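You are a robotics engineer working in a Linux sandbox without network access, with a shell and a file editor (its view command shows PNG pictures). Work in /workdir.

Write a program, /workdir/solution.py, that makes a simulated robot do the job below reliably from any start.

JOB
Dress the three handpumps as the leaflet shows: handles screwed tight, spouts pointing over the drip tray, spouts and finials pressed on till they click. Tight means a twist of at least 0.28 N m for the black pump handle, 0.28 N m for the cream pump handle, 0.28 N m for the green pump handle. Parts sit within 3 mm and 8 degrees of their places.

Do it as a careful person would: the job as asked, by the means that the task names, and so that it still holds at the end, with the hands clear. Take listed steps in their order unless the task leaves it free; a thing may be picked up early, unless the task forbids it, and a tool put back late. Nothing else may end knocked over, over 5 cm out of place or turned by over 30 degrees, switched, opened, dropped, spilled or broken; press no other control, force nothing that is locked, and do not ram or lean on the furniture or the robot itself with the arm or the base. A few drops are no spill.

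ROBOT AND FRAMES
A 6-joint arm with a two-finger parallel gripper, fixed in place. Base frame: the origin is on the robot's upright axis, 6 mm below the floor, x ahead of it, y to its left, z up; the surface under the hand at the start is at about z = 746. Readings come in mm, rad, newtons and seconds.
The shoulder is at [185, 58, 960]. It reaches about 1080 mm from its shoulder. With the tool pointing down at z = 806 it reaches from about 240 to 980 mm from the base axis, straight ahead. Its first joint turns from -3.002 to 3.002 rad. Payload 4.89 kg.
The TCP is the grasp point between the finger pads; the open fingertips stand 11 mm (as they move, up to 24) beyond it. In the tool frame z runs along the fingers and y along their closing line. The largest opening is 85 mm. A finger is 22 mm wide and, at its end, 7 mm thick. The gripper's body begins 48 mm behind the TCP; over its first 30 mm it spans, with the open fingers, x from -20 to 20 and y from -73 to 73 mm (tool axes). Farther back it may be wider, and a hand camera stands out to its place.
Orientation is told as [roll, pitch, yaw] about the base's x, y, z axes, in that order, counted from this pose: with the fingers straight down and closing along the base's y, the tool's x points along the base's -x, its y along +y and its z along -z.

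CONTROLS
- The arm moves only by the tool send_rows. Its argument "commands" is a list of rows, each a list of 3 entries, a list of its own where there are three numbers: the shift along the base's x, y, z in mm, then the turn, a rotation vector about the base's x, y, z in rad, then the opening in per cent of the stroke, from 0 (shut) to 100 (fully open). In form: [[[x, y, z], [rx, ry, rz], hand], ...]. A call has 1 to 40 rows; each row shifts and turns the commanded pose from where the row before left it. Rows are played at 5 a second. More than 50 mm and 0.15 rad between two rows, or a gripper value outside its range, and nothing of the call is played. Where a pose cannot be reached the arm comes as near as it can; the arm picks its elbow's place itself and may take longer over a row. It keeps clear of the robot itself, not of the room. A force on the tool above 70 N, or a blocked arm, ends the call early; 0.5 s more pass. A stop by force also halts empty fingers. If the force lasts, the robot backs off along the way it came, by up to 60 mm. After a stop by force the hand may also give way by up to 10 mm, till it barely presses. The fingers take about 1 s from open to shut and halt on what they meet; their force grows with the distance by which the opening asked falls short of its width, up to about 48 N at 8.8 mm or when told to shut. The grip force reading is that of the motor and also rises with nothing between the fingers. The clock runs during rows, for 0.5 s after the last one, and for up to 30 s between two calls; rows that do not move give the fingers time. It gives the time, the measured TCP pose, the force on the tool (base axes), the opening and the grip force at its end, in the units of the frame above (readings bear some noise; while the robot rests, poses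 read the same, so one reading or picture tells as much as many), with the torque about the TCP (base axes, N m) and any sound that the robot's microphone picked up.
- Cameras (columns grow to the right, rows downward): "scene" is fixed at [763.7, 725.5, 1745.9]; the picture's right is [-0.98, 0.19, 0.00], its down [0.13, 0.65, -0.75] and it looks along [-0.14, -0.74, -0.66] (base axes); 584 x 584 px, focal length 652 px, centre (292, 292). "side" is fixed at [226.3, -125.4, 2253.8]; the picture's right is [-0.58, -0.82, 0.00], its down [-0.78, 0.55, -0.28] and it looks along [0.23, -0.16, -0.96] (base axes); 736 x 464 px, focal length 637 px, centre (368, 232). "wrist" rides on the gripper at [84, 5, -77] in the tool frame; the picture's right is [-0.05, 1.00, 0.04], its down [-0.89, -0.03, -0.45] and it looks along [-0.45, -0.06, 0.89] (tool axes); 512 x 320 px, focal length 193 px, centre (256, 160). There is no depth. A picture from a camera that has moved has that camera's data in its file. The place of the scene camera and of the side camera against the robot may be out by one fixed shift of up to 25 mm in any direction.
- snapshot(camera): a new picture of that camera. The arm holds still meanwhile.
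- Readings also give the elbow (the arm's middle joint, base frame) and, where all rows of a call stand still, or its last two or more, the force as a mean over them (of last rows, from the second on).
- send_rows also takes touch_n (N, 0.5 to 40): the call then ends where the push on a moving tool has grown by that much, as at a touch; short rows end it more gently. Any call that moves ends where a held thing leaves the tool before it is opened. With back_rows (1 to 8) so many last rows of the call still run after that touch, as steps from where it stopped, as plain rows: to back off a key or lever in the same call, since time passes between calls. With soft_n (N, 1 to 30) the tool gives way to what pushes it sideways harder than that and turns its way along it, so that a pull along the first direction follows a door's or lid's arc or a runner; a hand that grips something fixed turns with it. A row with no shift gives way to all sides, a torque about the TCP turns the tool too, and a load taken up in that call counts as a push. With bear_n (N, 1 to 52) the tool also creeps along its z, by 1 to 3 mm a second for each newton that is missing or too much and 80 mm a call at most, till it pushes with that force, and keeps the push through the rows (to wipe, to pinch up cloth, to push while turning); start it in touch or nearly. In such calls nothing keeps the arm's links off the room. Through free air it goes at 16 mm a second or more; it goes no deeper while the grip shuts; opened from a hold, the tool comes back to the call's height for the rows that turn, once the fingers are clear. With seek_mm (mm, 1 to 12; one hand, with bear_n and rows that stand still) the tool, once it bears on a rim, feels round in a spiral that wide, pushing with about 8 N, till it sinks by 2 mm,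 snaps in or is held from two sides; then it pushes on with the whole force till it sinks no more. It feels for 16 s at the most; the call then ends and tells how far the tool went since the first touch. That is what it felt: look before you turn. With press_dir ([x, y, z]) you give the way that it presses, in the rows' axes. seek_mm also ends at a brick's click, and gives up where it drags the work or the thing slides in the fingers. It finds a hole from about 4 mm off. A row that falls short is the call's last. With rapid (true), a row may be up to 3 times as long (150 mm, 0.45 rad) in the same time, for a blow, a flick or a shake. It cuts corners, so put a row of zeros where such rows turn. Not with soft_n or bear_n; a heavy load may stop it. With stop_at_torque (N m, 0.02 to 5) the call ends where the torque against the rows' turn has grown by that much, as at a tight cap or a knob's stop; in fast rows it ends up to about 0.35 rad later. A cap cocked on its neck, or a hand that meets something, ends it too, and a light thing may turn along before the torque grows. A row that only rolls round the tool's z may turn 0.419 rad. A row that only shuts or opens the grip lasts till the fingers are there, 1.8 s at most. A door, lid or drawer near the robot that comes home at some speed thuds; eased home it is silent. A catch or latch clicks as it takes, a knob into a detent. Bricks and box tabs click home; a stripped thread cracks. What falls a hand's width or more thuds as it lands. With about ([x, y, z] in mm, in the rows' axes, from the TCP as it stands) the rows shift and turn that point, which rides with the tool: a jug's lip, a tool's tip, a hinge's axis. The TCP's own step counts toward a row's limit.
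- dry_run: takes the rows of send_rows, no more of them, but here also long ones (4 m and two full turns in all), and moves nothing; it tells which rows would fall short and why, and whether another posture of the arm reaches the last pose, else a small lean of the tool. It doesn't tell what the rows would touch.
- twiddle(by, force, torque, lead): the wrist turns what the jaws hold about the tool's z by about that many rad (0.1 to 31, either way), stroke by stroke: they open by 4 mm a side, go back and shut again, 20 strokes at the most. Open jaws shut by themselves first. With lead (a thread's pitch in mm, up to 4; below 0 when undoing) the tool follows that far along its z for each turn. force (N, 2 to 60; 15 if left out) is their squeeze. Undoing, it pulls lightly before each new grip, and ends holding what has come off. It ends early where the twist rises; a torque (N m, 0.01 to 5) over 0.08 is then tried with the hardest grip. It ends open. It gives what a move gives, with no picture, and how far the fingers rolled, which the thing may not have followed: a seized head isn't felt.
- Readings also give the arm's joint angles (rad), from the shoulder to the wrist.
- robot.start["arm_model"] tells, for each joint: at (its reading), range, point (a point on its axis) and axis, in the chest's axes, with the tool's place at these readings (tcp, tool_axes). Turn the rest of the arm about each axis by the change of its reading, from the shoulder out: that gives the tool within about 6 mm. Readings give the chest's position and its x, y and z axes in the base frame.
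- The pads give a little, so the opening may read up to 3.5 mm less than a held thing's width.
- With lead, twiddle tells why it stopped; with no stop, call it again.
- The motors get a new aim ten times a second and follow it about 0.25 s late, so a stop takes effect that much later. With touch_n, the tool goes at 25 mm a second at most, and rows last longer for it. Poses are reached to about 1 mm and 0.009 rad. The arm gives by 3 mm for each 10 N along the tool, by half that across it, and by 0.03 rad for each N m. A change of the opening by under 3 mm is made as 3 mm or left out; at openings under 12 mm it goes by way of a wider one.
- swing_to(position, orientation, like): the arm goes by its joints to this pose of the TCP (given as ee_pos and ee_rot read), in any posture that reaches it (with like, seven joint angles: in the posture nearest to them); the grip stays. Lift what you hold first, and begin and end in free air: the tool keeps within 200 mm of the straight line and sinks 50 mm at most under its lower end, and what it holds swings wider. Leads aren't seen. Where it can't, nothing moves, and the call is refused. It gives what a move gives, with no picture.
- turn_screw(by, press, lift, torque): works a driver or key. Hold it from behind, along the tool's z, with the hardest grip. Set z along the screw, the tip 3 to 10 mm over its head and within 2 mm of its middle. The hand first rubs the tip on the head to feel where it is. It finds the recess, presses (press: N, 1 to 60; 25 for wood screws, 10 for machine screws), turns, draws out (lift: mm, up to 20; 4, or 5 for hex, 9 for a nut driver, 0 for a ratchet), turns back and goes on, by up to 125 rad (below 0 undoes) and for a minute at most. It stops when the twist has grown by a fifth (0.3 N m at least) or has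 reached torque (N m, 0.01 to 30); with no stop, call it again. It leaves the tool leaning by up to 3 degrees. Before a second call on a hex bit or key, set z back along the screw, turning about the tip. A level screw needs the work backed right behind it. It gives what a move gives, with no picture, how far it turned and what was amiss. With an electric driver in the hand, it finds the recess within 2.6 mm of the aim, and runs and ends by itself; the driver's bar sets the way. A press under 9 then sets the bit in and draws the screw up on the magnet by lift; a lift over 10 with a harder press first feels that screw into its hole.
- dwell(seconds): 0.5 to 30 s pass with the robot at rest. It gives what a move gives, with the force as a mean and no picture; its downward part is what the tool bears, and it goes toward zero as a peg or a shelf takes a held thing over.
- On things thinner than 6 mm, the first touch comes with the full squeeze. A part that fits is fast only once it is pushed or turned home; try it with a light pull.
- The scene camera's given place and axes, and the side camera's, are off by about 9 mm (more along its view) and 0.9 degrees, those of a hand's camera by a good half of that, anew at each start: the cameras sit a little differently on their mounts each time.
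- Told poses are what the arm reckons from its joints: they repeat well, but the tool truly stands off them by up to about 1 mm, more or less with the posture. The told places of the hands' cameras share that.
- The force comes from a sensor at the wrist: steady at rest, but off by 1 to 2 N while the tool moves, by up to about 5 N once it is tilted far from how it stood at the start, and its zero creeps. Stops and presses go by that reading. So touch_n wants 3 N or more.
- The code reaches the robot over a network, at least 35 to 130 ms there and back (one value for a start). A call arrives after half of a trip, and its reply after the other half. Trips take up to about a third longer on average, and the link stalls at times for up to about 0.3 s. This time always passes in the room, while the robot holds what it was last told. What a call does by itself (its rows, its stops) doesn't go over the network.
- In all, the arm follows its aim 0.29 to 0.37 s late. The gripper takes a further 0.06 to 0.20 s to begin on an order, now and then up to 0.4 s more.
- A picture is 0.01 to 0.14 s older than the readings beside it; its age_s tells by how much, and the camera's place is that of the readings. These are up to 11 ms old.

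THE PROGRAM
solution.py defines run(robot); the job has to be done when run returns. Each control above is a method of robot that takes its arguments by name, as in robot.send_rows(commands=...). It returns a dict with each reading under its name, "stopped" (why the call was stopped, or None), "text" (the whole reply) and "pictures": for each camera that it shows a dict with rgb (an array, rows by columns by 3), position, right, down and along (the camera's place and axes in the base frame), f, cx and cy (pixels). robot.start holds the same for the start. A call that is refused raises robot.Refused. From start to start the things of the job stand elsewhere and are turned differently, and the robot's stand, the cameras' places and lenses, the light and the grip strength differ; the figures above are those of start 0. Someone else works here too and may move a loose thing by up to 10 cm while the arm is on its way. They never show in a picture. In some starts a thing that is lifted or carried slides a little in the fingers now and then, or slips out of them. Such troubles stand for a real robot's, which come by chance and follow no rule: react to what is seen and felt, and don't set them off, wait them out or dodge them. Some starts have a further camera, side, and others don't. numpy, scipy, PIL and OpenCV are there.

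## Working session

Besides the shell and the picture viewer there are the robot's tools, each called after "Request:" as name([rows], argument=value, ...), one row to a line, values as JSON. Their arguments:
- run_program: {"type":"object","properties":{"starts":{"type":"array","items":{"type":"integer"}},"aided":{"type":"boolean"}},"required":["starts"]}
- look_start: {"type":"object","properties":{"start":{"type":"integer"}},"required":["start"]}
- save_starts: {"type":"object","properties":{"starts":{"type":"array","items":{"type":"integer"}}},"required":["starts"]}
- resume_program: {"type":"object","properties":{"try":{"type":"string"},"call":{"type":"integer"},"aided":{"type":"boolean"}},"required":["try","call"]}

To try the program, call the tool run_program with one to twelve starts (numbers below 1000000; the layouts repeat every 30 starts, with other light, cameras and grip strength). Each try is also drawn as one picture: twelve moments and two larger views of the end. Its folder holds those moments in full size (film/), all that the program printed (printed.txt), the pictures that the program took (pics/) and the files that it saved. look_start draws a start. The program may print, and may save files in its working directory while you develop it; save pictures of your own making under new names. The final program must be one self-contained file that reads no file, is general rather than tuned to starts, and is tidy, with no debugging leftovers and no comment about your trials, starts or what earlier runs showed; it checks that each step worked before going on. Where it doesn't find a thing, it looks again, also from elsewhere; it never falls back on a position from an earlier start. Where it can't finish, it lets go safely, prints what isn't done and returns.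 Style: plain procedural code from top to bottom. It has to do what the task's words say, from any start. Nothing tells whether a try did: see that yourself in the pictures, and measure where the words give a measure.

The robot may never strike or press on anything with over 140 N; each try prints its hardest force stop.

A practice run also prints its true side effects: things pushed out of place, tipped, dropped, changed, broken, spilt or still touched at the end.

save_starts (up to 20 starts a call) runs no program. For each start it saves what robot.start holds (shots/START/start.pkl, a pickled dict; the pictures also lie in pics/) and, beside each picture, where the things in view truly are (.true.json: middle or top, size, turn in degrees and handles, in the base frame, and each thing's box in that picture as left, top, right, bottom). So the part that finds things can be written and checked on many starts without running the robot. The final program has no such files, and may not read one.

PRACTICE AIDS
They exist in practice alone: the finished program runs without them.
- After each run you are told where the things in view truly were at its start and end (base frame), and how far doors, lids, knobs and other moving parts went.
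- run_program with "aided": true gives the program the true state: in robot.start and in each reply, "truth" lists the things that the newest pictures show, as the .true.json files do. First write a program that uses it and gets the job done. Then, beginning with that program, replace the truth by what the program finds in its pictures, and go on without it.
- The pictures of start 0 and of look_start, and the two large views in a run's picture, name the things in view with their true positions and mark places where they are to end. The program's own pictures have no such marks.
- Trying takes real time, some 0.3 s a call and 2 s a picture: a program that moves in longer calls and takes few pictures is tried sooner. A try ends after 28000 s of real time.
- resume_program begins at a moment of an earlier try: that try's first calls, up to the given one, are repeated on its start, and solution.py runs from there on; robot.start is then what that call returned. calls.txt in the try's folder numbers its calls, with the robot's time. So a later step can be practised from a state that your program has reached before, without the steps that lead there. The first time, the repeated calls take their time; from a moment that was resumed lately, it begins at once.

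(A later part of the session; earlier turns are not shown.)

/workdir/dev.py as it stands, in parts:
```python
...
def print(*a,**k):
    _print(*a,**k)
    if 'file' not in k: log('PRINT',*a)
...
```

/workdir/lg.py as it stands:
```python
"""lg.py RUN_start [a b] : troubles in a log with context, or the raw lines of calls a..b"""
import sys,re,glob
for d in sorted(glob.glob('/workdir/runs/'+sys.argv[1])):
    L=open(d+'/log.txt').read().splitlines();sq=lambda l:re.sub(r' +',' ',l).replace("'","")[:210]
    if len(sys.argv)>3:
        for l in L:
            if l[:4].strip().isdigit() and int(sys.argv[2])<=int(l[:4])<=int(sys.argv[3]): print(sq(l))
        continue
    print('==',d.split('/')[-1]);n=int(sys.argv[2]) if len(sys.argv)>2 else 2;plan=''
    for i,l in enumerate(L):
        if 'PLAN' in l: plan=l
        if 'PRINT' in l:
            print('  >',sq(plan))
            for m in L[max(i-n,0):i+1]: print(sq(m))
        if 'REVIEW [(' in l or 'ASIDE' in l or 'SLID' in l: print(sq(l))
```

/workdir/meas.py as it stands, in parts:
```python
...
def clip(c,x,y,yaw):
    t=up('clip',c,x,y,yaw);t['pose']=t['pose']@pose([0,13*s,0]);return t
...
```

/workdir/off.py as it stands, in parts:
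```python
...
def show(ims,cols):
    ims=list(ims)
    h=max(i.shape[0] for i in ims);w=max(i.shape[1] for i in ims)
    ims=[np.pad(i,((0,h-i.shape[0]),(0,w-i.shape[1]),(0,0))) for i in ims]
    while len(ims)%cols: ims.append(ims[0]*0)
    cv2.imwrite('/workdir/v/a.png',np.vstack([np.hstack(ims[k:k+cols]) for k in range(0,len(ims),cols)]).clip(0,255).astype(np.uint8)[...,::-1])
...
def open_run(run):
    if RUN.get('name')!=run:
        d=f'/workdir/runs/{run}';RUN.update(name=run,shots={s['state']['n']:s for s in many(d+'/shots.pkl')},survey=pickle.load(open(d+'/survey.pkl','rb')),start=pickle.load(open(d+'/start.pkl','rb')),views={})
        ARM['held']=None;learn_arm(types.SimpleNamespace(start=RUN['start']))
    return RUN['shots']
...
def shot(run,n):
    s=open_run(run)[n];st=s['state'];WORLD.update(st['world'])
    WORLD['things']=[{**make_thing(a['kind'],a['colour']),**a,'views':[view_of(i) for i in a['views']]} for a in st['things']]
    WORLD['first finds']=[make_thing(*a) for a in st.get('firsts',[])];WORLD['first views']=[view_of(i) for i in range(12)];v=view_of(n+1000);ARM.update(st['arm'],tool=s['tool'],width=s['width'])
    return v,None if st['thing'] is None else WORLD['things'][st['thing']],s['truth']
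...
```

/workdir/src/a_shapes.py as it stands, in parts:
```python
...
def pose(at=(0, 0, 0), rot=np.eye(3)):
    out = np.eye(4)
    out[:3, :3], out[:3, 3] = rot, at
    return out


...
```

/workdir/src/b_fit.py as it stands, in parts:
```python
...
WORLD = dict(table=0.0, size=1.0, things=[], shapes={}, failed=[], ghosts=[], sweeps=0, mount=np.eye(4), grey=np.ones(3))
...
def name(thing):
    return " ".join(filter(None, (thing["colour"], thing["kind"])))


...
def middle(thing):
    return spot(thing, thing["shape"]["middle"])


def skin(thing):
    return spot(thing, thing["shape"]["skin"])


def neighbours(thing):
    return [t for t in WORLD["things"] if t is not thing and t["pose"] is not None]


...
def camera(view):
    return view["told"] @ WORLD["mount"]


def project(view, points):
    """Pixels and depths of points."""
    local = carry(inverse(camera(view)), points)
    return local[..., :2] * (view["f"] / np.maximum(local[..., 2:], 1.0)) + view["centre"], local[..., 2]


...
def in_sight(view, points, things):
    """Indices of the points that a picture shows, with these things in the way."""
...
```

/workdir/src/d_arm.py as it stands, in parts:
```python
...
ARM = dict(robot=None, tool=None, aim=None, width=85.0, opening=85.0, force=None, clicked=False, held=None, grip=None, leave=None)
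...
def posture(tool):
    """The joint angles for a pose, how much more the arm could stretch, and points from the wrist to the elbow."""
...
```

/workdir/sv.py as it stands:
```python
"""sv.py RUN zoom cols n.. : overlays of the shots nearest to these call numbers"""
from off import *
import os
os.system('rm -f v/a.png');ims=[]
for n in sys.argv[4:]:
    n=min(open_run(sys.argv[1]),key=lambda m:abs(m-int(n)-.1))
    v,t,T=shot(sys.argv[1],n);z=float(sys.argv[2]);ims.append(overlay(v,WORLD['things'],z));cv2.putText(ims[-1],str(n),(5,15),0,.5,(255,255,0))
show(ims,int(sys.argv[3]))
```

```bash
cd /workdir && export OMP_NUM_THREADS=1 OPENBLAS_NUM_THREADS=1 && cat > t.py <<'E'
from off import *
S=open_run('024_start30');print([n for n in S if 345<n<445])
ims=[]
for n in [n for n in S if 349<n<443]:
    v,t,T=shot('024_start30',n)
    at=np.array([762,-306,757.]) if n<440 else middle(t)
    d=np.linalg.norm(camera(v)[:3,3]-at)
    if d<400 and len(in_sight(v,at[None],[])):
        z=d/193*4
        p=project(v,at)[0];M=np.array([[z,0,120-z*p[0]],[0,z,120-z*p[1]]])
        im=cv2.warpAffine(v['rgb'],M,(240,240),flags=cv2.INTER_CUBIC).clip(0,255).astype(np.uint8);cv2.putText(im,str(n),(5,15),0,.5,(255,255,0));ims.append(im)
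show(ims,5)
E
python3 t.py
```

```text
[352, 354, 356, 358, 360, 362, 364, 366, 368, 370, 372, 374, 376, 378, 380, 382, 384, 386, 388, 390, 393, 399, 404, 407, 409, 411, 413, 416, 422, 426, 431, 434, 436, 442]
```

View /workdir/v/a.png

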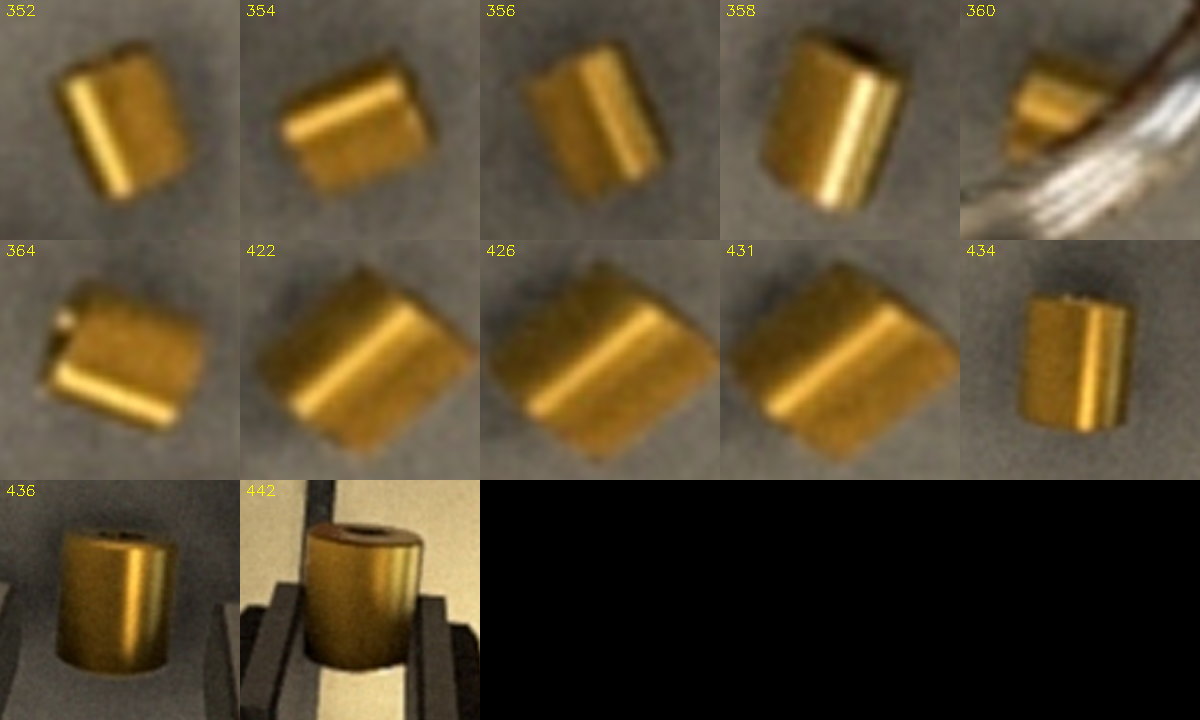

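```bash
cd /workdir && python3 lg.py '024_start53' 2 | cut -c1-190 | head -50
```

```text
== 024_start53
 49 152.4 SLID tray [ 0. -0.1 3.1] TRUE-est(tool) [-2.4 -0.2 -2.2] tilt 0/0 yaw -180
 128 328.4 SLID spout [-3.8 -0. 7.7] 
  >  112 285.9 PLAN spout seat c7 24/25 hold (0, 0, 38) open 27/25 r 736 cpu 11
 128 328.4 SLID spout [-3.8 -0. 7.7] 
 128 328.4 inhand spout moved(tool) [-3.8 -0. 7.7] [-0. 9.5 0. ] edge 0.60 paint 0.63 
 128 328.4 PRINT Trouble: the spout has slid too far in the fingers.
 130 334.6 SLID spout [ 3.8 0. -7.7] 
 132 337.8 SLID spout [-3.7 -0. 7.7] 
 304 719.1 PLAN blue clip ASIDE c11 24/24 hold (0, 0, 9) open 42/40 r 987 cpu 3
 609 1474.3 SLID finial [-1.1 -0. 3. ] TRUE-est(tool) [ 0.4 0. -2.1] tilt 0/10 yaw 171
  >  617 1490.3 PLAN finial seat c0 0/0 hold (0, 0, 8) open 41/39 r 777 cpu 1
 620 1496.0 check finial moved(tool) [ 0.1 -0.1 -0. ] [0. 0. 0.] edge 0.64 paint 0.93 
 621 1500.9 . (20, array([ 0.1, 0.1, -85.7])) {touch_n: 6} p [831.5, -106.3, 777.8] F [-0.2, 0.1, 0.2] T [0.0, -0.03, 0.02] w 42.4 
 621 1500.9 PRINT Trouble: the hand met something on its way down.
  >  630 1519.4 PLAN finial seat c0 0/0 hold (0, 0, 8) open 41/39 r 776 cpu 1
 632 1526.5 check finial moved(tool) [-0.1 -0.2 0. ] [-0. -0. 0.] edge 0.75 paint 0.92 
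 633 1532.0 . (23, array([ 0. , -0.2, -104.7])) {touch_n: 6} p [832.0, -106.3, 778.3] F [-0.1, 0.0, 0.2] T [0.01, -0.02, 0.01] w 41.2 
 633 1532.0 PRINT Trouble: the hand met something on its way down.
  >  642 1550.8 PLAN finial seat c0 0/0 hold (0, 0, 8) open 41/39 r 776 cpu 1
 644 1561.4 check finial moved(tool) [ 0.7 -0.2 -0. ] [0. 0. 0.] edge 0.71 paint 0.93 
 645 1566.4 . (20, array([ 0.6, 0.4, -85.5])) {touch_n: 6} p [832.4, -105.0, 777.7] F [0.1, 0.2, 0.2] T [-0.02, 0.0, 0.02] w 41.2 
 645 1566.4 PRINT Trouble: the hand met something on its way down.
  >  654 1584.5 PLAN finial seat c0 0/0 hold (0, 0, 8) open 41/39 r 776 cpu 1
 656 1590.9 check finial moved(tool) [ 0.7 0.2 -0. ] [ 0. -0. 0.] edge 0.70 paint 0.93 
 657 1595.9 . (20, array([ 0.5, -0.5, -85.5])) {touch_n: 6} p [832.9, -106.9, 777.3] F [-0.1, 0.6, 0.1] T [-0.07, -0.02, 0.02] w 40.8 
 657 1595.9 PRINT Trouble: the hand met something on its way down.
  >  666 1618.2 PLAN finial seat c0 0/0 hold (0, 0, 8) open 41/39 r 777 cpu 1
 668 1624.5 check finial moved(tool) [ 0.3 0. -0. ] [ 0. -0. 0.] edge 0.74 paint 0.93 
 669 1629.9 . (22, array([ -0.3, -0.1, -98.8])) {touch_n: 6} p [833.9, -105.8, 778.7] F [-0.5, 0.0, 0.2] T [0.0, -0.07, 0.02] w 41.2 
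 669 1629.9 PRINT Trouble: the hand met something on its way down.
  >  678 1649.0 PLAN finial seat c0 0/0 hold (0, 0, 8) open 41/39 r 776 cpu 1
 680 1659.6 check finial moved(tool) [0.3 0.4 0. ] [-0. 0. 0.] edge 0.70 paint 0.93 
 681 1664.5 . (20, array([ 0.4, -0.2, -85.5])) {touch_n: 6} p [833.4, -104.4, 777.6] F [-0.1, 0.0, 0.4] T [0.0, -0.02, 0.03] w 41.6 
 681 1664.5 PRINT Trouble: the hand met something on its way down.
  >  690 1682.3 PLAN finial seat c0 0/0 hold (0, 0, 8) open 41/39 r 776 cpu 1
 692 1690.2 check finial moved(tool) [ 0.2 -0. -0. ] [-0. -0. 0.] edge 0.76 paint 0.93 
 693 1695.1 . (20, array([ -0.2, 0.1, -85.5])) {touch_n: 6} p [832.4, -106.9, 778.8] F [-0.1, 0.0, 0.2] T [0.01, -0.03, 0.02] w 41.2 
 693 1695.1 PRINT Trouble: the hand met something on its way down.
  >  702 1713.2 PLAN finial seat c0 0/0 hold (0, 0, 8) open 41/39 r 776 cpu 1
 704 1719.6 check finial moved(tool) [ 0.7 -0.3 0. ] [ 0. -0. 0.] edge 0.69 paint 0.94 
 705 1724.5 . (20, array([ 0.7, -0.3, -85.5])) {touch_n: 6} p [832.7, -106.0, 777.7] F [-0.2, -0.1, 0.4] T [0.02, -0.02, 0.01] w 41.2 
 705 1724.5 PRINT Trouble: the hand met something on its way down.
  >  714 1747.2 PLAN finial seat c0 0/0 hold (0, 0, 8) open 41/39 r 776 cpu 1
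 716 1755.8 check finial moved(tool) [-0.4 -0.2 0. ] [-0. -0. 0.] edge 0.74 paint 0.92 
 717 1760.7 . (20, array([ 0.1, -0.4, -85.5])) {touch_n: 6} p [831.5, -107.5, 779.7] F [-0.4, 0.4, 0.1] T [-0.04, -0.07, 0.01] w 40.8 
 717 1760.7 PRINT Trouble: the hand met something on its way down.
  >  726 1777.8 PLAN finial seat c0 0/0 hold (0, 0, 8) open 41/39 r 776 cpu 1
 728 1783.8 check finial moved(tool) [ 0.8 -0.3 0. ] [ 0. -0. 0.] edge 0.75 paint 0.92 
 729 1788.7 . (20, array([ -0.3, -0.8, -85.5])) {touch_n: 6} p [832.3, -106.3, 778.3] F [-0.3, 0.4, 0.6] T [-0.04, -0.05, 0.02] w 41.6 
```

```bash
cd /workdir && python3 lg.py '024_start52' 1 | cut -c1-190 | head -30;  python3 lg.py '024_start4[12]' 2 | cut -c1-190 | head -50
```

```text
== 024_start52
 59 185.7 PLAN cream handle ASIDE c7 28-/27- hold (0, 0, 110) open 57/55 r 975 cpu 21
 95 292.6 SLID tray [0.1 0.1 2.6] TRUE-est(tool) [-0.9 -0.6 -2.7] tilt 0/1 yaw 180
 133 381.4 SLID spout [-2.7 0. 2.4] TRUE-est(tool) [ 3.1 1.4 -3.8] tilt 0/4 yaw -2
 260 672.1 SLID collar [1.3 0. 2.3] TRUE-est(tool) [-0.5 0.2 -2. ] tilt 5/0 yaw -135
  >  287 734.3 PLAN blue clip seat c0 0/0 hold (0, -35.5, 52) open 22/20 r 855 cpu 0
 290 742.4 check blue clip moved(tool) [0.6 0.2 0. ] [-0. 0. 0.1] edge 0.80 paint 0.90 TRUE-est(tool) [ 0.9 -0. 0.8] tilt 0/0 yaw -1
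 290 742.4 PRINT Trouble: the yellow clip is not where it was.
 296 759.2 REVIEW [(yellow clip, [477.0, -727.0, 772.0], 0.5)]
  >  622 1562.9 PLAN finial seat c10 39/39 hold (0, 0, 8) open 44/42 r 1005 cpu 1
 626 1577.2 . (30, array([ -1.2, 0.3, -137.1])) {touch_n: 6} p [1008.9, -329.3, 768.8] F [-0.5, -1.6, 2.1] T [0.25, 0.0, 0.17] w 45.1 
 626 1577.2 PRINT Trouble: the hand met something on its way down.
  >  635 1594.9 PLAN finial seat c10 39-/39- hold (0, 0, 8) open 44/42 r 1004 cpu 2
 638 1608.8 . (30, array([ -0.2, 0.1, -136.7])) {touch_n: 6} p [1009.3, -330.7, 768.6] F [-1.7, -1.6, 1.5] T [0.21, -0.16, 0.25] w 44.4 
 638 1608.8 PRINT Trouble: the hand met something on its way down.
  >  647 1631.2 PLAN finial seat c13 39-/39- hold (0, 0, 8) open 44/42 r 1004 cpu 2
 650 1643.8 . (20, array([ -0.3, -0.1, -86.7])) {touch_n: 6} p [1009.3, -329.3, 767.9] F [-0.6, -1.3, 2.1] T [0.22, 0.0, 0.15] w 44.1 
 650 1643.8 PRINT Trouble: the hand met something on its way down.
  >  659 1665.2 PLAN finial seat c12 39/39 hold (0, 0, 8) open 44/42 r 1004 cpu 2
 662 1679.3 . (20, array([ -0.4, 0. , -86.7])) {touch_n: 6} p [1008.1, -330.1, 768.8] F [-1.1, -1.4, 2.2] T [0.24, -0.05, 0.21] w 44.4 
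 662 1679.3 PRINT Trouble: the hand met something on its way down.
  >  671 1697.2 PLAN finial seat c22 39/39 hold (0, 0, 8) open 44/42 r 1004 cpu 6
 704 1772.3 . (22, array([-372. , 178. , 90.5])) p [167.8, -406.3, 1162.0] F [0.1, -0.2, 0.2] T [-0.05, 0.02, 0.02] w 85.0 
 704 1772.3 PRINT The three pumps are dressed.
== 024_start41
 48 143.3 SLID tray [ 0. -0.1 2.6] TRUE-est(tool) [ 0.5 0.6 -2.3] tilt 0/0 yaw 180
 70 181.2 SLID grid [ 2. -0. 6.2] TRUE-est(tool) [-0.9 0.3 -4.2] tilt 3/6 yaw -178
 126 323.1 SLID spout [-0.7 0. -1. ] 
 216 536.9 PLAN collar ASIDE c4 24/24 hold (0, 0, 5) open 75/73 r 881 cpu 12
  >  339 815.9 PLAN ferrule seat c0 0/0 hold (0, 0, 14) open 45/43 r 676 cpu 1
 348 835.2 . (8, array([ 0., 0., 30.])) p [687.1, -252.9, 793.6] F [-0.1, 0.4, -1.7] T [-0.04, 0.01, 0.0] w 27.6 
 349 836.7 . (3, array([ 0., 0., 60.])) p [687.0, -253.1, 853.0] F [0.0, 0.5, -0.1] T [-0.06, 0.03, -0.01] w 0.0 stopped in row 3: the held thing left the tool; the commanded pose is now t 
 349 836.7 PRINT Trouble: the ferrule slipped out of the fingers.
 365 872.4 REVIEW [(ferrule, [695.0, -312.0, 743.0], 0.47)]
  >  403 974.4 PLAN black handle seat c9 45-/43 hold (0, 0, 110) open 57/55 r 665 cpu 5
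 411 998.8 . (8, array([ 0., 0., 30.])) p [701.2, -176.3, 787.8] F [0.4, -0.4, -1.0] T [0.1, 0.15, 0.03] w 39.6 
 412 1000.4 . (3, array([ 0. , 0. , 60.3])) p [700.8, -176.5, 848.8] F [0.6, -0.6, 1.0] T [0.11, 0.17, 0.03] w 6.0 stopped in row 3: the held thing left the tool; the commanded pose is now t
 412 1000.4 PRINT Trouble: the black handle slipped out of the fingers.
 421 1022.4 REVIEW [(black handle, [703.0, -208.0, 748.0], 0.69)]
 533 1351.1 PLAN green handle ASIDE c9 28/29 hold (0, 0, 110) open 57/55 r 985 cpu 9
  >  614 1578.8 PLAN finial seat c6 33/33 hold (0, 0, 8) open 44/42 r 815 cpu 9
 617 1593.7 check finial moved(tool) [ 0.3 -0. -0.2] [-0. -0. 0.] edge 0.81 paint 0.95 
 618 1600.8 . (30, array([ -0.3, 0.2, -136.6])) {touch_n: 6} p [767.3, -393.2, 790.0] F [0.3, 0.6, 0.6] T [-0.05, 0.11, -0.03] w 44.4 stopped in row 29: the arm was blocked (forearm on somet
 618 1600.8 PRINT Trouble: the hand met something on its way down.
 664 1706.5 SLID finial [0.7 0. 0.8] TRUE-est(tool) [ 0.4 -0.2 0.9] tilt 0/9 yaw -70
 666 1715.1 SLID finial [-0.7 -0. -0.8] TRUE-est(tool) [1.1 0.1 0.5] tilt 9/9 yaw -71
  >  680 1750.7 PLAN finial seat c9 39/39 hold (0, 0, 8) open 44/42 r 969 cpu 2
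 709 1811.2 INSPECT [(tray, 0.52), (grid, 0.56), (spout, 0.59), (spout, 0.54), (spout, 0.56), (collar, 0.62), (collar, 0.61), (collar, 0.62), (red clip, 0.58), (blue clip, 0.54), (yellow cl,
 710 1816.2 . (19, array([-80.7, 336.6, 82.2])) p [368.8, -283.2, 1160.1] F [0.6, 0.5, -0.5] T [-0.07, 0.09, -0.02] w 85.2 
 710 1816.2 PRINT The three pumps are dressed.
== 024_start42
 40 111.8 PLAN ferrule ASIDE c0 0/0 hold (0, 0, 14) open 44/42 r 578 cpu 50
 63 186.2 PLAN green handle ASIDE c31 0/1 hold (0, 0, 168) open 27/25 r 606 cpu 18
 217 558.6 SLID spout [-4. 0. 2.9] 
  >  200 521.1 PLAN spout seat c10 33/34 hold (0, 0, 38) open 28/26 r 776 cpu 7
 238 591.9 . (6, array([-17.9, -22. , 35. ])) p [501.6, -481.1, 875.9] F [-1.7, 0.8, 0.6] T [-0.07, -0.14, -0.2] w 26.8 
 239 591.9 stayed spout moved(tool) [0. 0. 0.] [0. 0. 0.] edge 0.33 paint 0.79 
 239 591.9 PRINT Trouble: the spout is not where it was put.
 246 610.1 REVIEW [(spout, [558.0, -466.0, 856.0], 0.52)]
  >  246 610.1 PLAN spout seat c7 24/29 hold (0, 0, 38) open 28/26 r 645 cpu 4
 251 632.8 . (2, array([ 0.5, 0.3, -0.5])) {touch_n: 6} p [524.5, -447.6, 841.1] F [0.2, -0.2, 0.2] T [0.05, 0.06, 0.01] w 28.5 
 252 632.8 check spout moved(tool) [-1.4 0.3 -2.6] [-0.2 0.1 0. ] edge 0.73 paint 0.76 
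 252 632.8 PRINT Trouble: the spout has shifted.
 274 686.8 SLID spout [-2.1 0. 1.3] 
  >  332 830.7 PLAN collar seat c5 33-/33- hold (0, 0, 5) open 73/71 r 471 cpu 5
 335 844.2 check collar moved(tool) [-0.4 0.7 -0.2] [ 0. -0. 0.] edge 0.67 paint 0.92 TRUE-est(tool) [ 0.3 -0.1 0.6] tilt 0/0 yaw 35
 336 848.5 . (19, array([ 0.8, 0.2, -84.3])) {touch_n: 6} p [531.2, 0.4, 781.4] F [-0.9, -0.9, 1.5] T [0.03, -0.17, -0.13] w 72.0 stopped in row 18: the force on the tool changed by as much 
 336 848.5 PRINT Trouble: the hand met something on its way down.
 345 865.0 REVIEW [(collar, [499.0, -46.0, 754.0], 0.54)]
 505 1225.3 SLID black handle [2.1 0. 2.2] TRUE-est(tool) [-0.7 0.2 -0.9] tilt 1/2 yaw -144
  >  709 1772.5 PLAN finial seat c5 33-/33- hold (0, 0, 8) open 43/41 r 870 cpu 3
 738 1830.5 INSPECT [(tray, 0.57), (grid, 0.46), (spout, 0.44), (spout, 0.37), (spout, 0.47), (collar, 0.59), (collar, 0.62), (collar, 0.58), (red clip, 0.46), (blue clip, 0.39), (yellow cl,
 739 1835.0 . (16, array([-204. , 113.2, 80.3])) p [299.1, -345.8, 1175.8] F [0.2, -0.6, 0.5] T [0.09, 0.01, 0.01] w 85.2 
 739 1835.0 PRINT The three pumps are dressed.
```

```bash
cd /workdir && python3 lg.py 024_start53 617 622 | cut -c1-170; python3 lg.py 024_start53 630 634 | cut -c1-170; echo; python3 lg.py 024_start52 622 627 | cut -c1-170; echo;  grep -h "blocked" runs/024_start41/calls.txt runs/024_start41/printed.txt runs/024_start41/log.txt| cut -c1-400; grep -h "SHORT" runs/024*/log.txt | wc -l; grep -hE "force on the tool (was|above|rose|passed)|70" runs/024_start41/log.txt | grep stopped | grep -v "changed by as" | cut -c1-250 | head
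```

```text
 617 1490.3 stayed finial moved(tool) [0. 0. 0.] [0. 0. 0.] edge 0.73 paint 0.92 TRUE-est(tool) [-0.4 0.4 1. ] tilt 0/0 yaw 167
 617 1490.3 FILL finial (0, 0, 273.4)
 617 1490.3 PLAN finial seat c0 0/0 hold (0, 0, 8) open 41/39 r 777 cpu 1
 618 1492.2 . (1, array([0. , 0. , 5.6])) p [612.7, -110.9, 1076.6] F [0.3, 0.3, 0.0] T [-0.02, 0.02, 0.0] w 39.6 
 619 1496.0 . (15, array([ 216.3, 5.4, -220.3])) p [829.3, -105.0, 856.4] F [-0.3, -0.2, 0.4] T [0.04, -0.04, 0.03] w 42.4 
 620 1496.0 check finial moved(tool) [ 0.1 -0.1 -0. ] [0. 0. 0.] edge 0.64 paint 0.93 
 621 1500.9 . (20, array([ 0.1, 0.1, -85.7])) {touch_n: 6} p [831.5, -106.3, 777.8] F [-0.2, 0.1, 0.2] T [0.0, -0.03, 0.02] w 42.4 
 621 1500.9 PRINT Trouble: the hand met something on its way down.
 622 1502.1 . (2, array([0., 0., 0.])) p [831.5, -106.3, 777.8] F [0.0, 0.1, 0.5] T [-0.01, -0.01, 0.02] w 42.4 
 630 1519.4 REVIEW []
 630 1519.4 PLAN finial seat c0 0/0 hold (0, 0, 8) open 41/39 r 776 cpu 1
 631 1526.5 . (19, array([ 15.8, -3.3, -121.5])) p [829.2, -105.8, 875.5] F [-0.1, 0.2, 0.5] T [-0.02, -0.03, 0.0] w 41.2 
 632 1526.5 check finial moved(tool) [-0.1 -0.2 0. ] [-0. -0. 0.] edge 0.75 paint 0.92 
 633 1532.0 . (23, array([ 0. , -0.2, -104.7])) {touch_n: 6} p [832.0, -106.3, 778.3] F [-0.1, 0.0, 0.2] T [0.01, -0.02, 0.01] w 41.2 
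 633 1532.0 PRINT Trouble: the hand met something on its way down.
 634 1533.2 . (2, array([0., 0., 0.])) p [832.0, -106.3, 778.3] F [-0.1, 0.2, 0.3] T [-0.01, -0.03, 0.01] w 41.2 

 622 1562.9 stayed finial moved(tool) [0. 0. 0.] [0. 0. 0.] edge 0.79 paint 0.96 TRUE-est(tool) [ 0.1 -0.4 -0.5] tilt 0/0 yaw 125
 622 1562.9 FILL finial (110, 0, 273.4)
 622 1562.9 PLAN finial seat c10 39/39 hold (0, 0, 8) open 44/42 r 1005 cpu 1
 623 1565.0 . (1, array([0. , 0. , 6.7])) p [625.6, -431.1, 1102.1] F [0.3, 0.1, -0.2] T [-0.04, 0.1, -0.01] w 42.3 
 624 1570.4 . (23, array([ 383.1, 101. , -205.5])) p [1009.4, -330.4, 896.4] F [-1.0, -0.9, 2.0] T [0.18, -0.07, 0.17] w 45.1 
 625 1570.4 check finial moved(tool) [ 0.6 -0.9 -0.5] [ 0. -0. -0.] edge 0.80 paint 0.96 
 626 1577.2 . (30, array([ -1.2, 0.3, -137.1])) {touch_n: 6} p [1008.9, -329.3, 768.8] F [-0.5, -1.6, 2.1] T [0.25, 0.0, 0.17] w 45.1 
 626 1577.2 PRINT Trouble: the hand met something on its way down.
 627 1578.3 . (2, array([0., 0., 0.])) p [1008.9, -329.3, 768.7] F [-0.6, -1.4, 1.6] T [0.2, -0.03, 0.17] w 45.1 

 618 1600.8     . (30, array([  -0.3,    0.2, -136.6])) {'touch_n': 6} p [767.3, -393.2, 790.0] F [0.3, 0.6, 0.6] T [-0.05, 0.11, -0.03] w 44.4 stopped in row 29: the arm was blocked (forearm on something outside); the    
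0
 412 1000.4     . (3, array([ 0. ,  0. , 60.3]))  p [700.8, -176.5, 848.8] F [0.6, -0.6, 1.0] T [0.11, 0.17, 0.03] w 6.0 stopped in row 3: the held thing left the tool; the commanded pose is now t   
 496 1237.7     . (5, array([0., 0., 0.])) {'bear_n': 8, 'seek_mm': 3, 'press_dir': [0, 0, -1]} p [531.3, -484.0, 990.2] F [2.3, 0.6, -4.0] T [-0.53, -0.41, -0.16] w 39.6 stopped in row 5: the force on the tool passed its limit at 70 N (the readi   
```

```bash
cd /workdir && export OMP_NUM_THREADS=1 OPENBLAS_NUM_THREADS=1 && cat > t.py <<'E'
from off import *
for run,n,ps in (('024_start53',620,[[831.5,-106.3,777.8]]),('024_start52',625,[[1008.9,-329.3,768.8]]),('024_start52',637,[[1009.3,-330.7,768.6]]),('024_start41',617,[[767.3,-393.2,790.]])):
    v,t,T=shot(run,n)
    for p in ps:
        tool=pose(p,ARM['tool'][:3,:3]);a,st,L=posture(tool);print(run,a,'table',WORLD['table'],'base',ARM['base'],ARM['side']);print(L)
        for th in neighbours(None):
            c=skin(th)
            for k,(a,b) in enumerate(zip(L,L[1:])):
                tt=np.clip((c-a)@(b-a)/((b-a)@(b-a)),0,1);d=c-a-np.outer(tt,b-a);i=np.linalg.norm(d,axis=1).argmin()
                if np.linalg.norm(d[i])<110: print('   ',name(th),'link',k,'t %.2f'%tt[i],d[i],'%.0f'%np.linalg.norm(d[i]))
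E
python3 t.py; grep -n -B1 -A1 "^ *62[12]\b" runs/024_start53/calls.txt | cut -c1-300 | head
```

```text
024_start53 [-0.31  0.9   1.22  2.12  1.58  2.84] table 743.7042413678912 base [ 60.   -0.1 960.1] 134.03275
[[ 831.99 -105.09 1019.87]
 [ 717.68  -68.72 1019.92]
 [ 693.06 -212.03 1019.92]
 [ 377.32 -101.07 1224.19]
 [ 419.77   32.34 1224.19]]
    spout link 0 t 1.00 [-14.97 -43.8  -92.24] 103
    spout link 1 t 0.34 [-17.22   2.96 -89.94] 92
    finial link 0 t 1.00 [-96.97 -37.39  -8.4 ] 104
    finial link 1 t 0.42 [-85.68  14.72  -8.4 ] 87
    finial link 2 t 0.24 [ -7.64  65.18 -47.22] 81
    spout link 1 t 1.00 [ -4.72  -5.6  -89.94] 90
    spout link 2 t 0.00 [ -4.72  -5.6  -89.94] 90
    black handle link 0 t 1.00 [-93.08 -35.32 -34.58] 105
    black handle link 1 t 0.42 [-82.81  14.22 -30.69] 89
    black handle link 2 t 0.23 [-11.55  71.49 -56.68] 92
    cream handle link 1 t 1.00 [-72.69  -1.93 -28.74] 78
    cream handle link 2 t 0.16 [-33.74 -17.32 -42.74] 57
024_start52 [-0.37  1.46  0.38  2.4   1.97  0.56] table 732.6526543001548 base [ 60.    0.2 960.1] 133.94997
[[ 933.06 -197.94  957.52]
 [ 838.43 -160.87  893.69]
 [ 801.7  -301.08  904.33]
 [ 453.24 -153.84 1007.76]
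 [ 504.31  -23.49 1007.76]]
    plinth link 1 t 1.00 [-86.59 -42.51 -30.84] 101
    plinth link 2 t 0.14 [-39.09 -60.44 -45.66] 85
    spout link 1 t 1.00 [-49.2  -80.06  -0.67] 94
    spout link 2 t 0.03 [-37.22 -85.12  -4.22] 93
    ferrule link 1 t 1.00 [-79.85 -37.1  -47.57] 100
    ferrule link 2 t 0.13 [-39.74 -51.34 -60.79] 89
    red clip link 1 t 1.00 [-91.95   6.11 -28.73] 97
    red clip link 2 t 0.22 [-25.68 -32.1  -40.84] 58
    black handle link 1 t 1.00 [-80.03 -37.21   6.75] 89
    black handle link 2 t 0.18 [-22.74 -56.97   4.48] 62
024_start52 [-0.37  1.46  0.37  2.39  1.97 -2.59] table 732.6526543001548 base [ 60.    0.2 960.1] 133.94997
[[ 933.67 -199.22  957.32]
 [ 839.07 -162.04  893.51]
 [ 802.18 -302.22  904.14]
 [ 453.32 -154.37 1005.32]
 [ 504.53  -24.07 1005.32]]
    plinth link 1 t 1.00 [-87.08 -41.38 -30.66] 101
    plinth link 2 t 0.15 [-38.53 -59.81 -45.44] 84
    spout link 1 t 1.00 [-49.68 -78.93  -0.48] 93
    spout link 2 t 0.04 [-36.95 -84.32  -4.17] 92
    ferrule link 1 t 1.00 [-80.33 -35.97 -47.39] 100
    ferrule link 2 t 0.13 [-39.06 -50.57 -60.79] 88
    red clip link 1 t 1.00 [-92.43   7.24 -28.54] 97
    red clip link 2 t 0.22 [-25.09 -31.52 -40.44] 57
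    black handle link 1 t 1.00 [-80.52 -36.07   6.93] 89
    black handle link 2 t 0.18 [-22.43 -56.25   4.86] 61
024_start41 [-0.65  0.88  1.54  2.99  1.64  0.11] table 730.3156707786814 base [ 60.   0. 960.] 134.06446999999994
[[ 673.79 -299.67  992.74]
 [ 593.65 -238.53  927.57]
 [ 519.62 -363.25  938.43]
 [ 319.42 -197.93 1232.34]
 [ 404.35  -86.63 1232.34]]
    red clip link 1 t 0.87 [ 49.71 -33.89 -50.38] 78
    red clip link 2 t 0.00 [ 59.45 -17.47 -51.8 ] 81
    blue clip link 1 t 1.00 [  5.39 -68.64 -51.8 ] 86
    blue clip link 2 t 0.00 [  5.39 -68.64 -51.8 ] 86
    black handle link 0 t 0.00 [-41.32 -77.85  -4.56] 88
    black handle link 1 t 0.83 [ 75.37 -44.5    2.7 ] 88
    black handle link 2 t 0.00 [ 86.36 -26.96   0.83] 90
    cream handle link 1 t 1.00 [ 13.25 -95.49   9.87] 97
    cream handle link 2 t 0.00 [ 13.25 -95.49   9.87] 97
620-620 1496.1 s snapshot
621:621 1500.9 s send_rows
622:622 1502.1 s send_rows
623-623 1504.1 s send_rows
```

View /workdir/runs/024_start53/film.png

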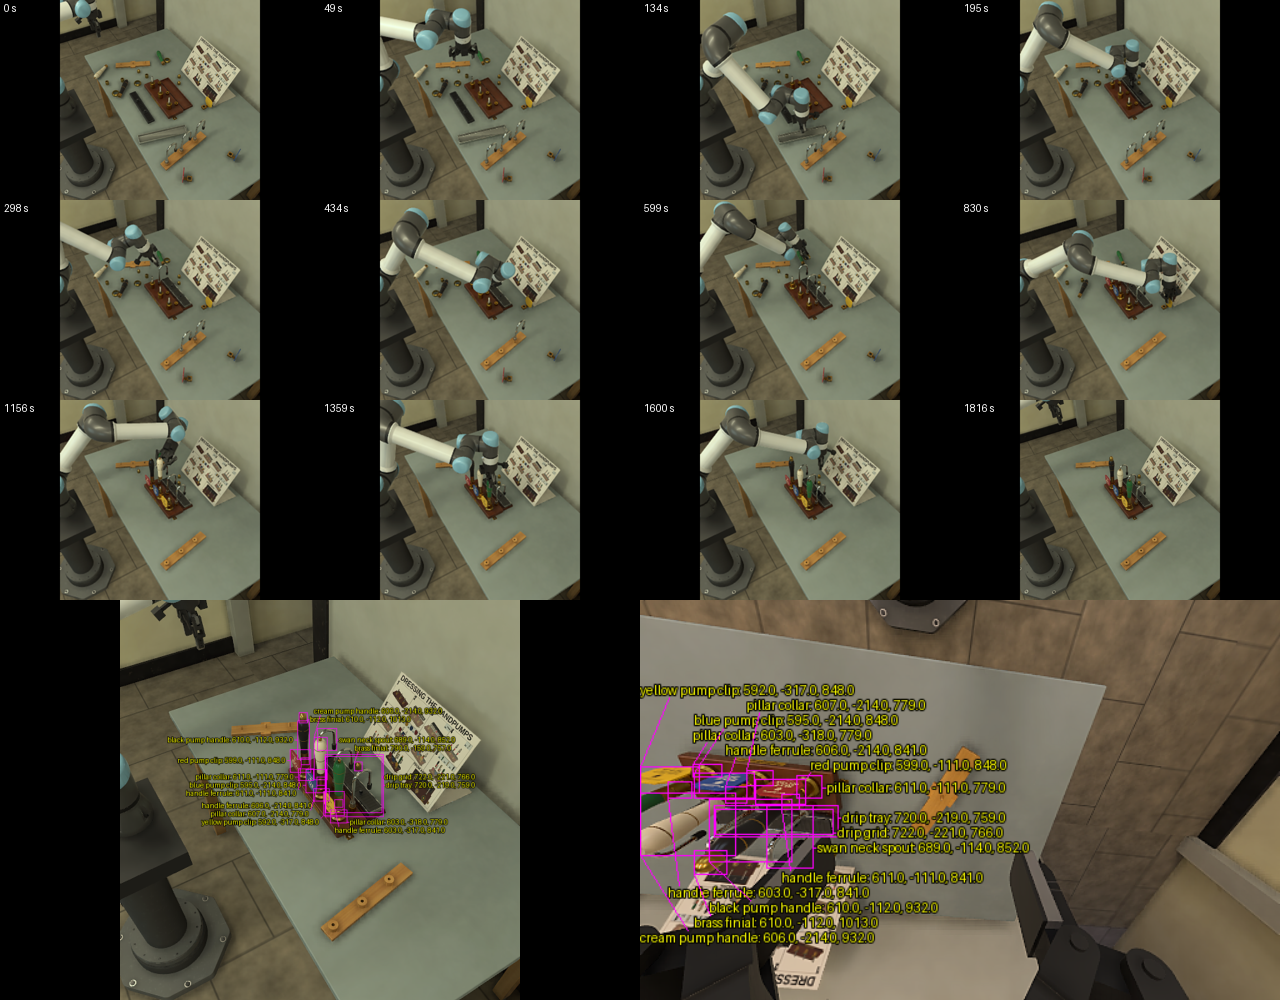

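```bash
cd /workdir && python3 lg.py 024_start41 488 503 | cut -c1-200; echo; python3 lg.py 024_start42 213 239 | cut -c1-160
```

```text
 488 1213.8 . (35, array([-343.5, -346.6, 176.2])) p [532.1, -483.4, 1037.1] F [-0.1, 2.7, -2.6] T [-0.24, -0.05, -0.12] w 39.6 
 489 1213.8 inhand cream handle moved(tool) [0. 0. 0.] [0. 0. 0.] edge 0.79 paint 0.72 TRUE-est(tool) [-0.4 -0.1 2.6] tilt 0/0 yaw 0
 490 1216.7 . (8, array([ 0. , 0. , -32.9])) {touch_n: 5} p [531.6, -483.6, 1004.8] F [-0.1, 3.0, -2.4] T [-0.31, -0.04, -0.15] w 39.6 
 491 1217.9 . (2, array([ 0.5, 0.8, -0.2])) {touch_n: 6} p [532.9, -482.6, 1004.4] F [0.1, 2.9, -2.8] T [-0.26, -0.04, -0.12] w 39.6 
 492 1219.0 . (2, array([-0.8, -0.2, 0.2])) {touch_n: 6} p [532.0, -483.0, 1004.6] F [-0.2, 3.0, -2.8] T [-0.26, -0.06, -0.15] w 39.6 
 493 1219.0 inhand cream handle moved(tool) [-0. -0. -0.] [-0. -0. 0.] edge 0.80 paint 0.78 TRUE-est(tool) [0.2 0.7 2.6] tilt 0/0 yaw -0
 494 1220.7 . (2, array([0., 0., 0.])) {touch_n: 5} p [532.1, -482.9, 1004.6] F [-0.3, 2.8, -3.0] T [-0.23, -0.09, -0.16] w 39.6 
 495 1222.3 . (14, array([ 0. , 0. , -31.3])) {touch_n: 4} p [532.0, -482.9, 999.0] F [-0.2, 3.0, -2.7] T [-0.27, -0.06, -0.16] w 39.6 stopped in row 5: the force on the tool changed by as much as was
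 496 1237.7 . (5, array([0., 0., 0.])) {bear_n: 8, seek_mm: 3, press_dir: [0, 0, -1]} p [531.3, -484.0, 990.2] F [2.3, 0.6, -4.0] T [-0.53, -0.41, -0.16] w 39.6 stopped in row 5: the force on the tool
 497 1238.8 . (8, array([ 0. , 0. , -16.9])) {touch_n: 4} p [531.1, -484.1, 990.2] F [-0.2, 2.2, -0.4] T [-0.2, -0.11, -0.15] w 39.6 stopped in row 3: the force on the tool changed by as much as was a
 497 1238.8 INSERTED cream handle [-1. -2. 7.9] [-0.3 -0. 0.5]
 498 1240.4 . (2, array([0., 0., 0.])) p [531.1, -484.1, 990.2] F [-0.4, 2.6, -1.2] T [-0.2, -0.09, -0.14] w 55.2 
 499 1242.4 . (6, array([ 0., 0., 45.])) p [531.1, -484.0, 1035.5] F [-0.5, 2.6, -1.6] T [-0.17, -0.13, -0.16] w 55.2 
 500 1242.4 stayed cream handle moved(tool) [0. 0. 0.] [0. 0. 0.] edge 0.74 paint 0.87 TRUE-est(tool) [-0.4 0. 0. ] tilt 0/0 yaw 1
 501 1243.6 . (2, array([ 0. , 0. , 49.5])) p [531.2, -484.4, 1085.0] F [-0.3, 2.6, -1.2] T [-0.19, -0.09, -0.14] w 55.2 
 502 1247.4 . (15, array([ 5.7, 8.8, -2.5])) p [536.8, -475.4, 1082.5] F [0.2, 0.9, -0.1] T [-0.12, 0.05, 0.0] w 60.0 
 503 1251.4 . (16, array([ 0. , 0. , -74.1])) {touch_n: 6} p [536.9, -475.7, 1008.8] F [0.7, 1.0, 0.0] T [-0.14, 0.12, 0.0] w 60.0 

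 213 553.1 . (3, array([0., 0., 9.])) p [357.6, -716.0, 855.6] F [-1.3, 0.5, -0.6] T [-0.03, -0.06, -0.13] w 10.0 
 215 554.3 . (2, array([ 0. , 0. , 45.3])) p [357.7, -715.8, 900.4] F [-1.3, 0.0, -0.6] T [0.03, -0.07, -0.1] w 10.0 
 216 558.6 . (18, array([165.8, 261.7, 1.7])) p [523.3, -454.4, 902.4] F [-1.3, 0.1, 0.2] T [-0.05, -0.06, -0.11] w 10.0 
 217 558.6 SLID spout [-4. 0. 2.9] 
 217 558.6 inhand spout moved(tool) [-4. 0. 2.9] [ 0. 6. -0.] edge 0.56 paint 0.79 
 218 561.3 . (8, array([-1.7, -2.1, -2.6])) p [521.6, -456.2, 900.3] F [-1.3, 1.0, -0.5] T [-0.1, -0.07, -0.18] w 10.0 
 219 561.3 inhand spout moved(tool) [0. 0. 0.] [0. 0. 0.] edge 0.55 paint 0.77 
 220 564.0 . (8, array([ 0. , 0. , -33.9])) {touch_n: 5} p [521.9, -456.1, 866.2] F [-0.8, -0.5, 0.0] T [0.03, 0.03, -0.05] w 10.0 
 221 564.0 inhand spout moved(tool) [0. 0. 0.] [0. 0. 0.] edge 0.49 paint 0.72 
 222 565.5 . (2, array([-0.6, 0.2, 0.3])) {touch_n: 5} p [521.1, -455.7, 866.4] F [-1.5, 0.4, -0.5] T [-0.04, -0.07, -0.15] w 10.0 
 223 567.4 . (15, array([ 0. , 0. , -33.8])) {touch_n: 4} p [521.2, -456.0, 857.3] F [-1.6, 0.1, 1.2] T [-0.11, -0.03, -0.15] w 10.0 stopped in row 6: the force
 224 572.1 . (5, array([0., 0., 0.])) {bear_n: 8, seek_mm: 3, press_dir: [0, 0, -1]} p [520.7, -457.8, 842.8] F [-1.3, 0.9, 2.3] T [-0.16, -0.05, -0.16] w 10.0 
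 225 573.2 . (6, array([ 0., 0., -10.])) {touch_n: 4} p [520.7, -457.8, 842.8] F [-0.8, 0.9, 1.0] T [-0.18, -0.02, -0.15] w 10.0 stopped in row 3: the force on 
 226 574.5 . (6, array([-5.5, 4.4, 1. ])) {touch_n: 4} p [520.6, -457.4, 843.5] F [-0.1, -0.4, 2.3] T [-0.21, 0.0, -0.13] w 10.0 stopped in row 3: the force on 
 227 575.6 . (2, array([ 0.1, -0.4, -0.7])) p [520.6, -457.7, 843.3] F [0.1, 2.3, 4.4] T [-0.04, -0.06, -0.12] w 10.0 
 228 577.1 . (6, array([ 5.5, -4.4, 1. ])) {touch_n: 4} p [520.8, -457.6, 843.3] F [-1.2, 1.0, 2.1] T [-0.05, 0.04, -0.08] w 10.0 stopped in row 3: the force on
 229 578.2 . (2, array([-0.1, -0.2, -0.5])) p [520.7, -457.8, 843.3] F [-1.2, 2.9, 4.7] T [0.04, -0.04, -0.12] w 10.0 
 229 578.2 INSERTED spout [-1.9 -2.5 1.6] [-0.5 1.1 0.1]
 230 579.5 . (3, array([-0.1, 0.3, -5. ])) p [520.6, -458.3, 842.2] F [-2.4, 3.7, 15.6] T [0.16, -0.07, -0.11] w 10.0 
 231 580.8 . (3, array([-0.3, 0.4, -5. ])) p [520.5, -458.3, 842.1] F [-2.9, 6.8, 28.0] T [0.19, -0.04, -0.07] w 10.0 
 232 582.0 . (3, array([-0.3, 0.8, -5. ])) p [520.2, -458.3, 842.1] F [-1.5, 7.3, 40.4] T [0.21, -0.1, 0.0] w 10.0 
 233 583.4 . (3, array([-0.2, 0.9, -5. ])) p [519.8, -458.4, 842.2] F [-1.3, 10.2, 53.1] T [0.31, -0.07, 0.0] w 10.0 
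 234 584.6 . (3, array([-0.2, 1.2, -3. ])) p [519.8, -458.4, 842.2] F [-0.1, 6.5, 58.0] T [0.43, -0.02, -0.02] w 10.0 
 235 585.8 . (2, array([-0. , 0.8, -1.5])) p [519.8, -458.4, 842.2] F [-0.9, 5.2, 63.0] T [0.41, 0.12, -0.07] w 10.0 
 236 587.6 . (6, array([ 0.2, -5.1, 23.9])) p [519.9, -458.5, 842.4] F [0.1, 4.0, 5.6] T [0.06, 0.09, -0.04] w 10.0 
 237 590.0 . (2, array([0., 0., 0.])) p [520.1, -458.3, 842.5] F [-1.2, -0.1, 1.2] T [-0.03, -0.06, -0.11] w 26.8 
 238 591.9 . (6, array([-17.9, -22. , 35. ])) p [501.6, -481.1, 875.9] F [-1.7, 0.8, 0.6] T [-0.07, -0.14, -0.2] w 26.8 
 239 591.9 stayed spout moved(tool) [0. 0. 0.] [0. 0. 0.] edge 0.33 paint 0.79 
 239 591.9 PRINT Trouble: the spout is not where it was put.
```

```bash
cd /workdir && export OMP_NUM_THREADS=1 OPENBLAS_NUM_THREADS=1 && python3 sv.py 024_start42 1.3 2 207 221 239 252 && python3 lg.py 024_start42 200 300 | grep -E "PLAN|check|inhand|snap|INSERT|REVIEW|stayed" | cut -c1-150; python3 lg.py 024_start42 207 213 | cut -c1-150
```

```text
 200 521.1 stayed spout moved(tool) [0. 0. 0.] [0. 0. 0.] edge 0.58 paint 0.70 
 200 521.1 PLAN spout seat c10 33/34 hold (0, 0, 38) open 28/26 r 776 cpu 7
 203 534.5 check spout moved(tool) [ 0.6 -0.5 0.9] [-0.7 -0.4 -0.4] edge 0.51 paint 0.88 
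 207 544.5 check spout moved(tool) [-0.1 0.2 -0.2] [-0.3 -0.2 0. ] edge 0.58 paint 0.77 
 217 558.6 inhand spout moved(tool) [-4. 0. 2.9] [ 0. 6. -0.] edge 0.56 paint 0.79 
 219 561.3 inhand spout moved(tool) [0. 0. 0.] [0. 0. 0.] edge 0.55 paint 0.77 
 221 564.0 inhand spout moved(tool) [0. 0. 0.] [0. 0. 0.] edge 0.49 paint 0.72 
 229 578.2 INSERTED spout [-1.9 -2.5 1.6] [-0.5 1.1 0.1]
 239 591.9 stayed spout moved(tool) [0. 0. 0.] [0. 0. 0.] edge 0.33 paint 0.79 
 246 610.1 REVIEW [(spout, [558.0, -466.0, 856.0], 0.52)]
 246 610.1 PLAN spout seat c7 24/29 hold (0, 0, 38) open 28/26 r 645 cpu 4
 248 623.5 check spout moved(tool) [-1.3 0.5 -3.7] [ 0.2 -0.7 0.7] edge 0.58 paint 0.78 
 252 632.8 check spout moved(tool) [-1.4 0.3 -2.6] [-0.2 0.1 0. ] edge 0.73 paint 0.76 
 261 651.4 REVIEW []
 261 651.4 PLAN spout seat c11 39/38 hold (0, 0, 38) open 28/26 r 653 cpu 8
 263 667.8 check spout moved(tool) [-1.8 -0.9 -2.3] [ 1.2 0.3 -0.3] edge 0.63 paint 0.85 
 265 675.7 check spout moved(tool) [-0. 0.1 -0.4] [-0.3 0.1 -0.1] edge 0.64 paint 0.79 
 274 686.8 inhand spout moved(tool) [-2.1 0. 1.3] [-0. 3. 0.] edge 0.53 paint 0.83 
 276 689.6 inhand spout moved(tool) [0. 0. 0.] [0. 0. 0.] edge 0.48 paint 0.85 
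 278 692.9 inhand spout moved(tool) [0. 0. 0.] [0. 0. 0.] edge 0.49 paint 0.79 
 286 704.4 INSERTED spout [ 0.3 -1.3 0.8] [ 0.1 0. -0. ]
 288 707.0 . (3, array([-0.4, 0. , -5. ])) p [524.2, -456.4, 842.2] F [-3.5, 12.2, 24.2] T [-0.41, -0.03, -0.07] w 10.0 snap 
 292 711.6 stayed spout moved(tool) [0. 0. 0.] [0. 0. 0.] edge 0.57 paint 0.87 
 292 711.6 PLAN collar seat c5 33-/33- hold (0, 0, 5) open 73/71 r 717 cpu 19
 295 737.8 check collar moved(tool) [-0.1 0.1 -0.1] [0. 0. 0.] edge 0.69 paint 0.92 TRUE-est(tool) [ 0.2 -0.3 0.6] tilt 0/0 yaw -105
 298 744.0 check collar moved(tool) [-0. 0. -0.] [0. 0. 0.] edge 0.70 paint 0.89 TRUE-est(tool) [ 0.2 -0.3 0.6] tilt 0/0 yaw -105
 207 544.5 check spout moved(tool) [-0.1 0.2 -0.2] [-0.3 -0.2 0. ] edge 0.58 paint 0.77 
 208 545.8 . (2, array([-0.2, 0.2, 0.3])) {touch_n: 6} p [357.9, -717.7, 826.3] F [-0.7, 0.2, 0.9] T [-0.04, 0.0, -0.08] w 26.5 
 209 546.9 . (2, array([ 0.1, 1. , -0.3])) {touch_n: 6} p [358.2, -716.3, 826.0] F [-1.0, -0.1, 0.9] T [0.0, -0.05, -0.08] w 26.5 
 210 548.8 . (2, array([0., 0., 0.])) p [358.2, -716.4, 826.1] F [-1.0, -0.2, 0.9] T [0.0, -0.06, -0.1] w 10.0 
 211 549.9 . (2, array([-1. , 0.8, -0. ])) {touch_n: 8} p [357.7, -715.7, 825.9] F [-1.5, 0.6, 1.3] T [0.04, 0.02, -0.07] w 10.0 
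 212 551.8 . (6, array([ 0., 0., 21.])) p [357.7, -715.5, 846.5] F [-0.7, 0.4, 0.0] T [-0.06, 0.04, -0.1] w 10.0 
 213 553.1 . (3, array([0., 0., 9.])) p [357.6, -716.0, 855.6] F [-1.3, 0.5, -0.6] T [-0.03, -0.06, -0.13] w 10.0 
```

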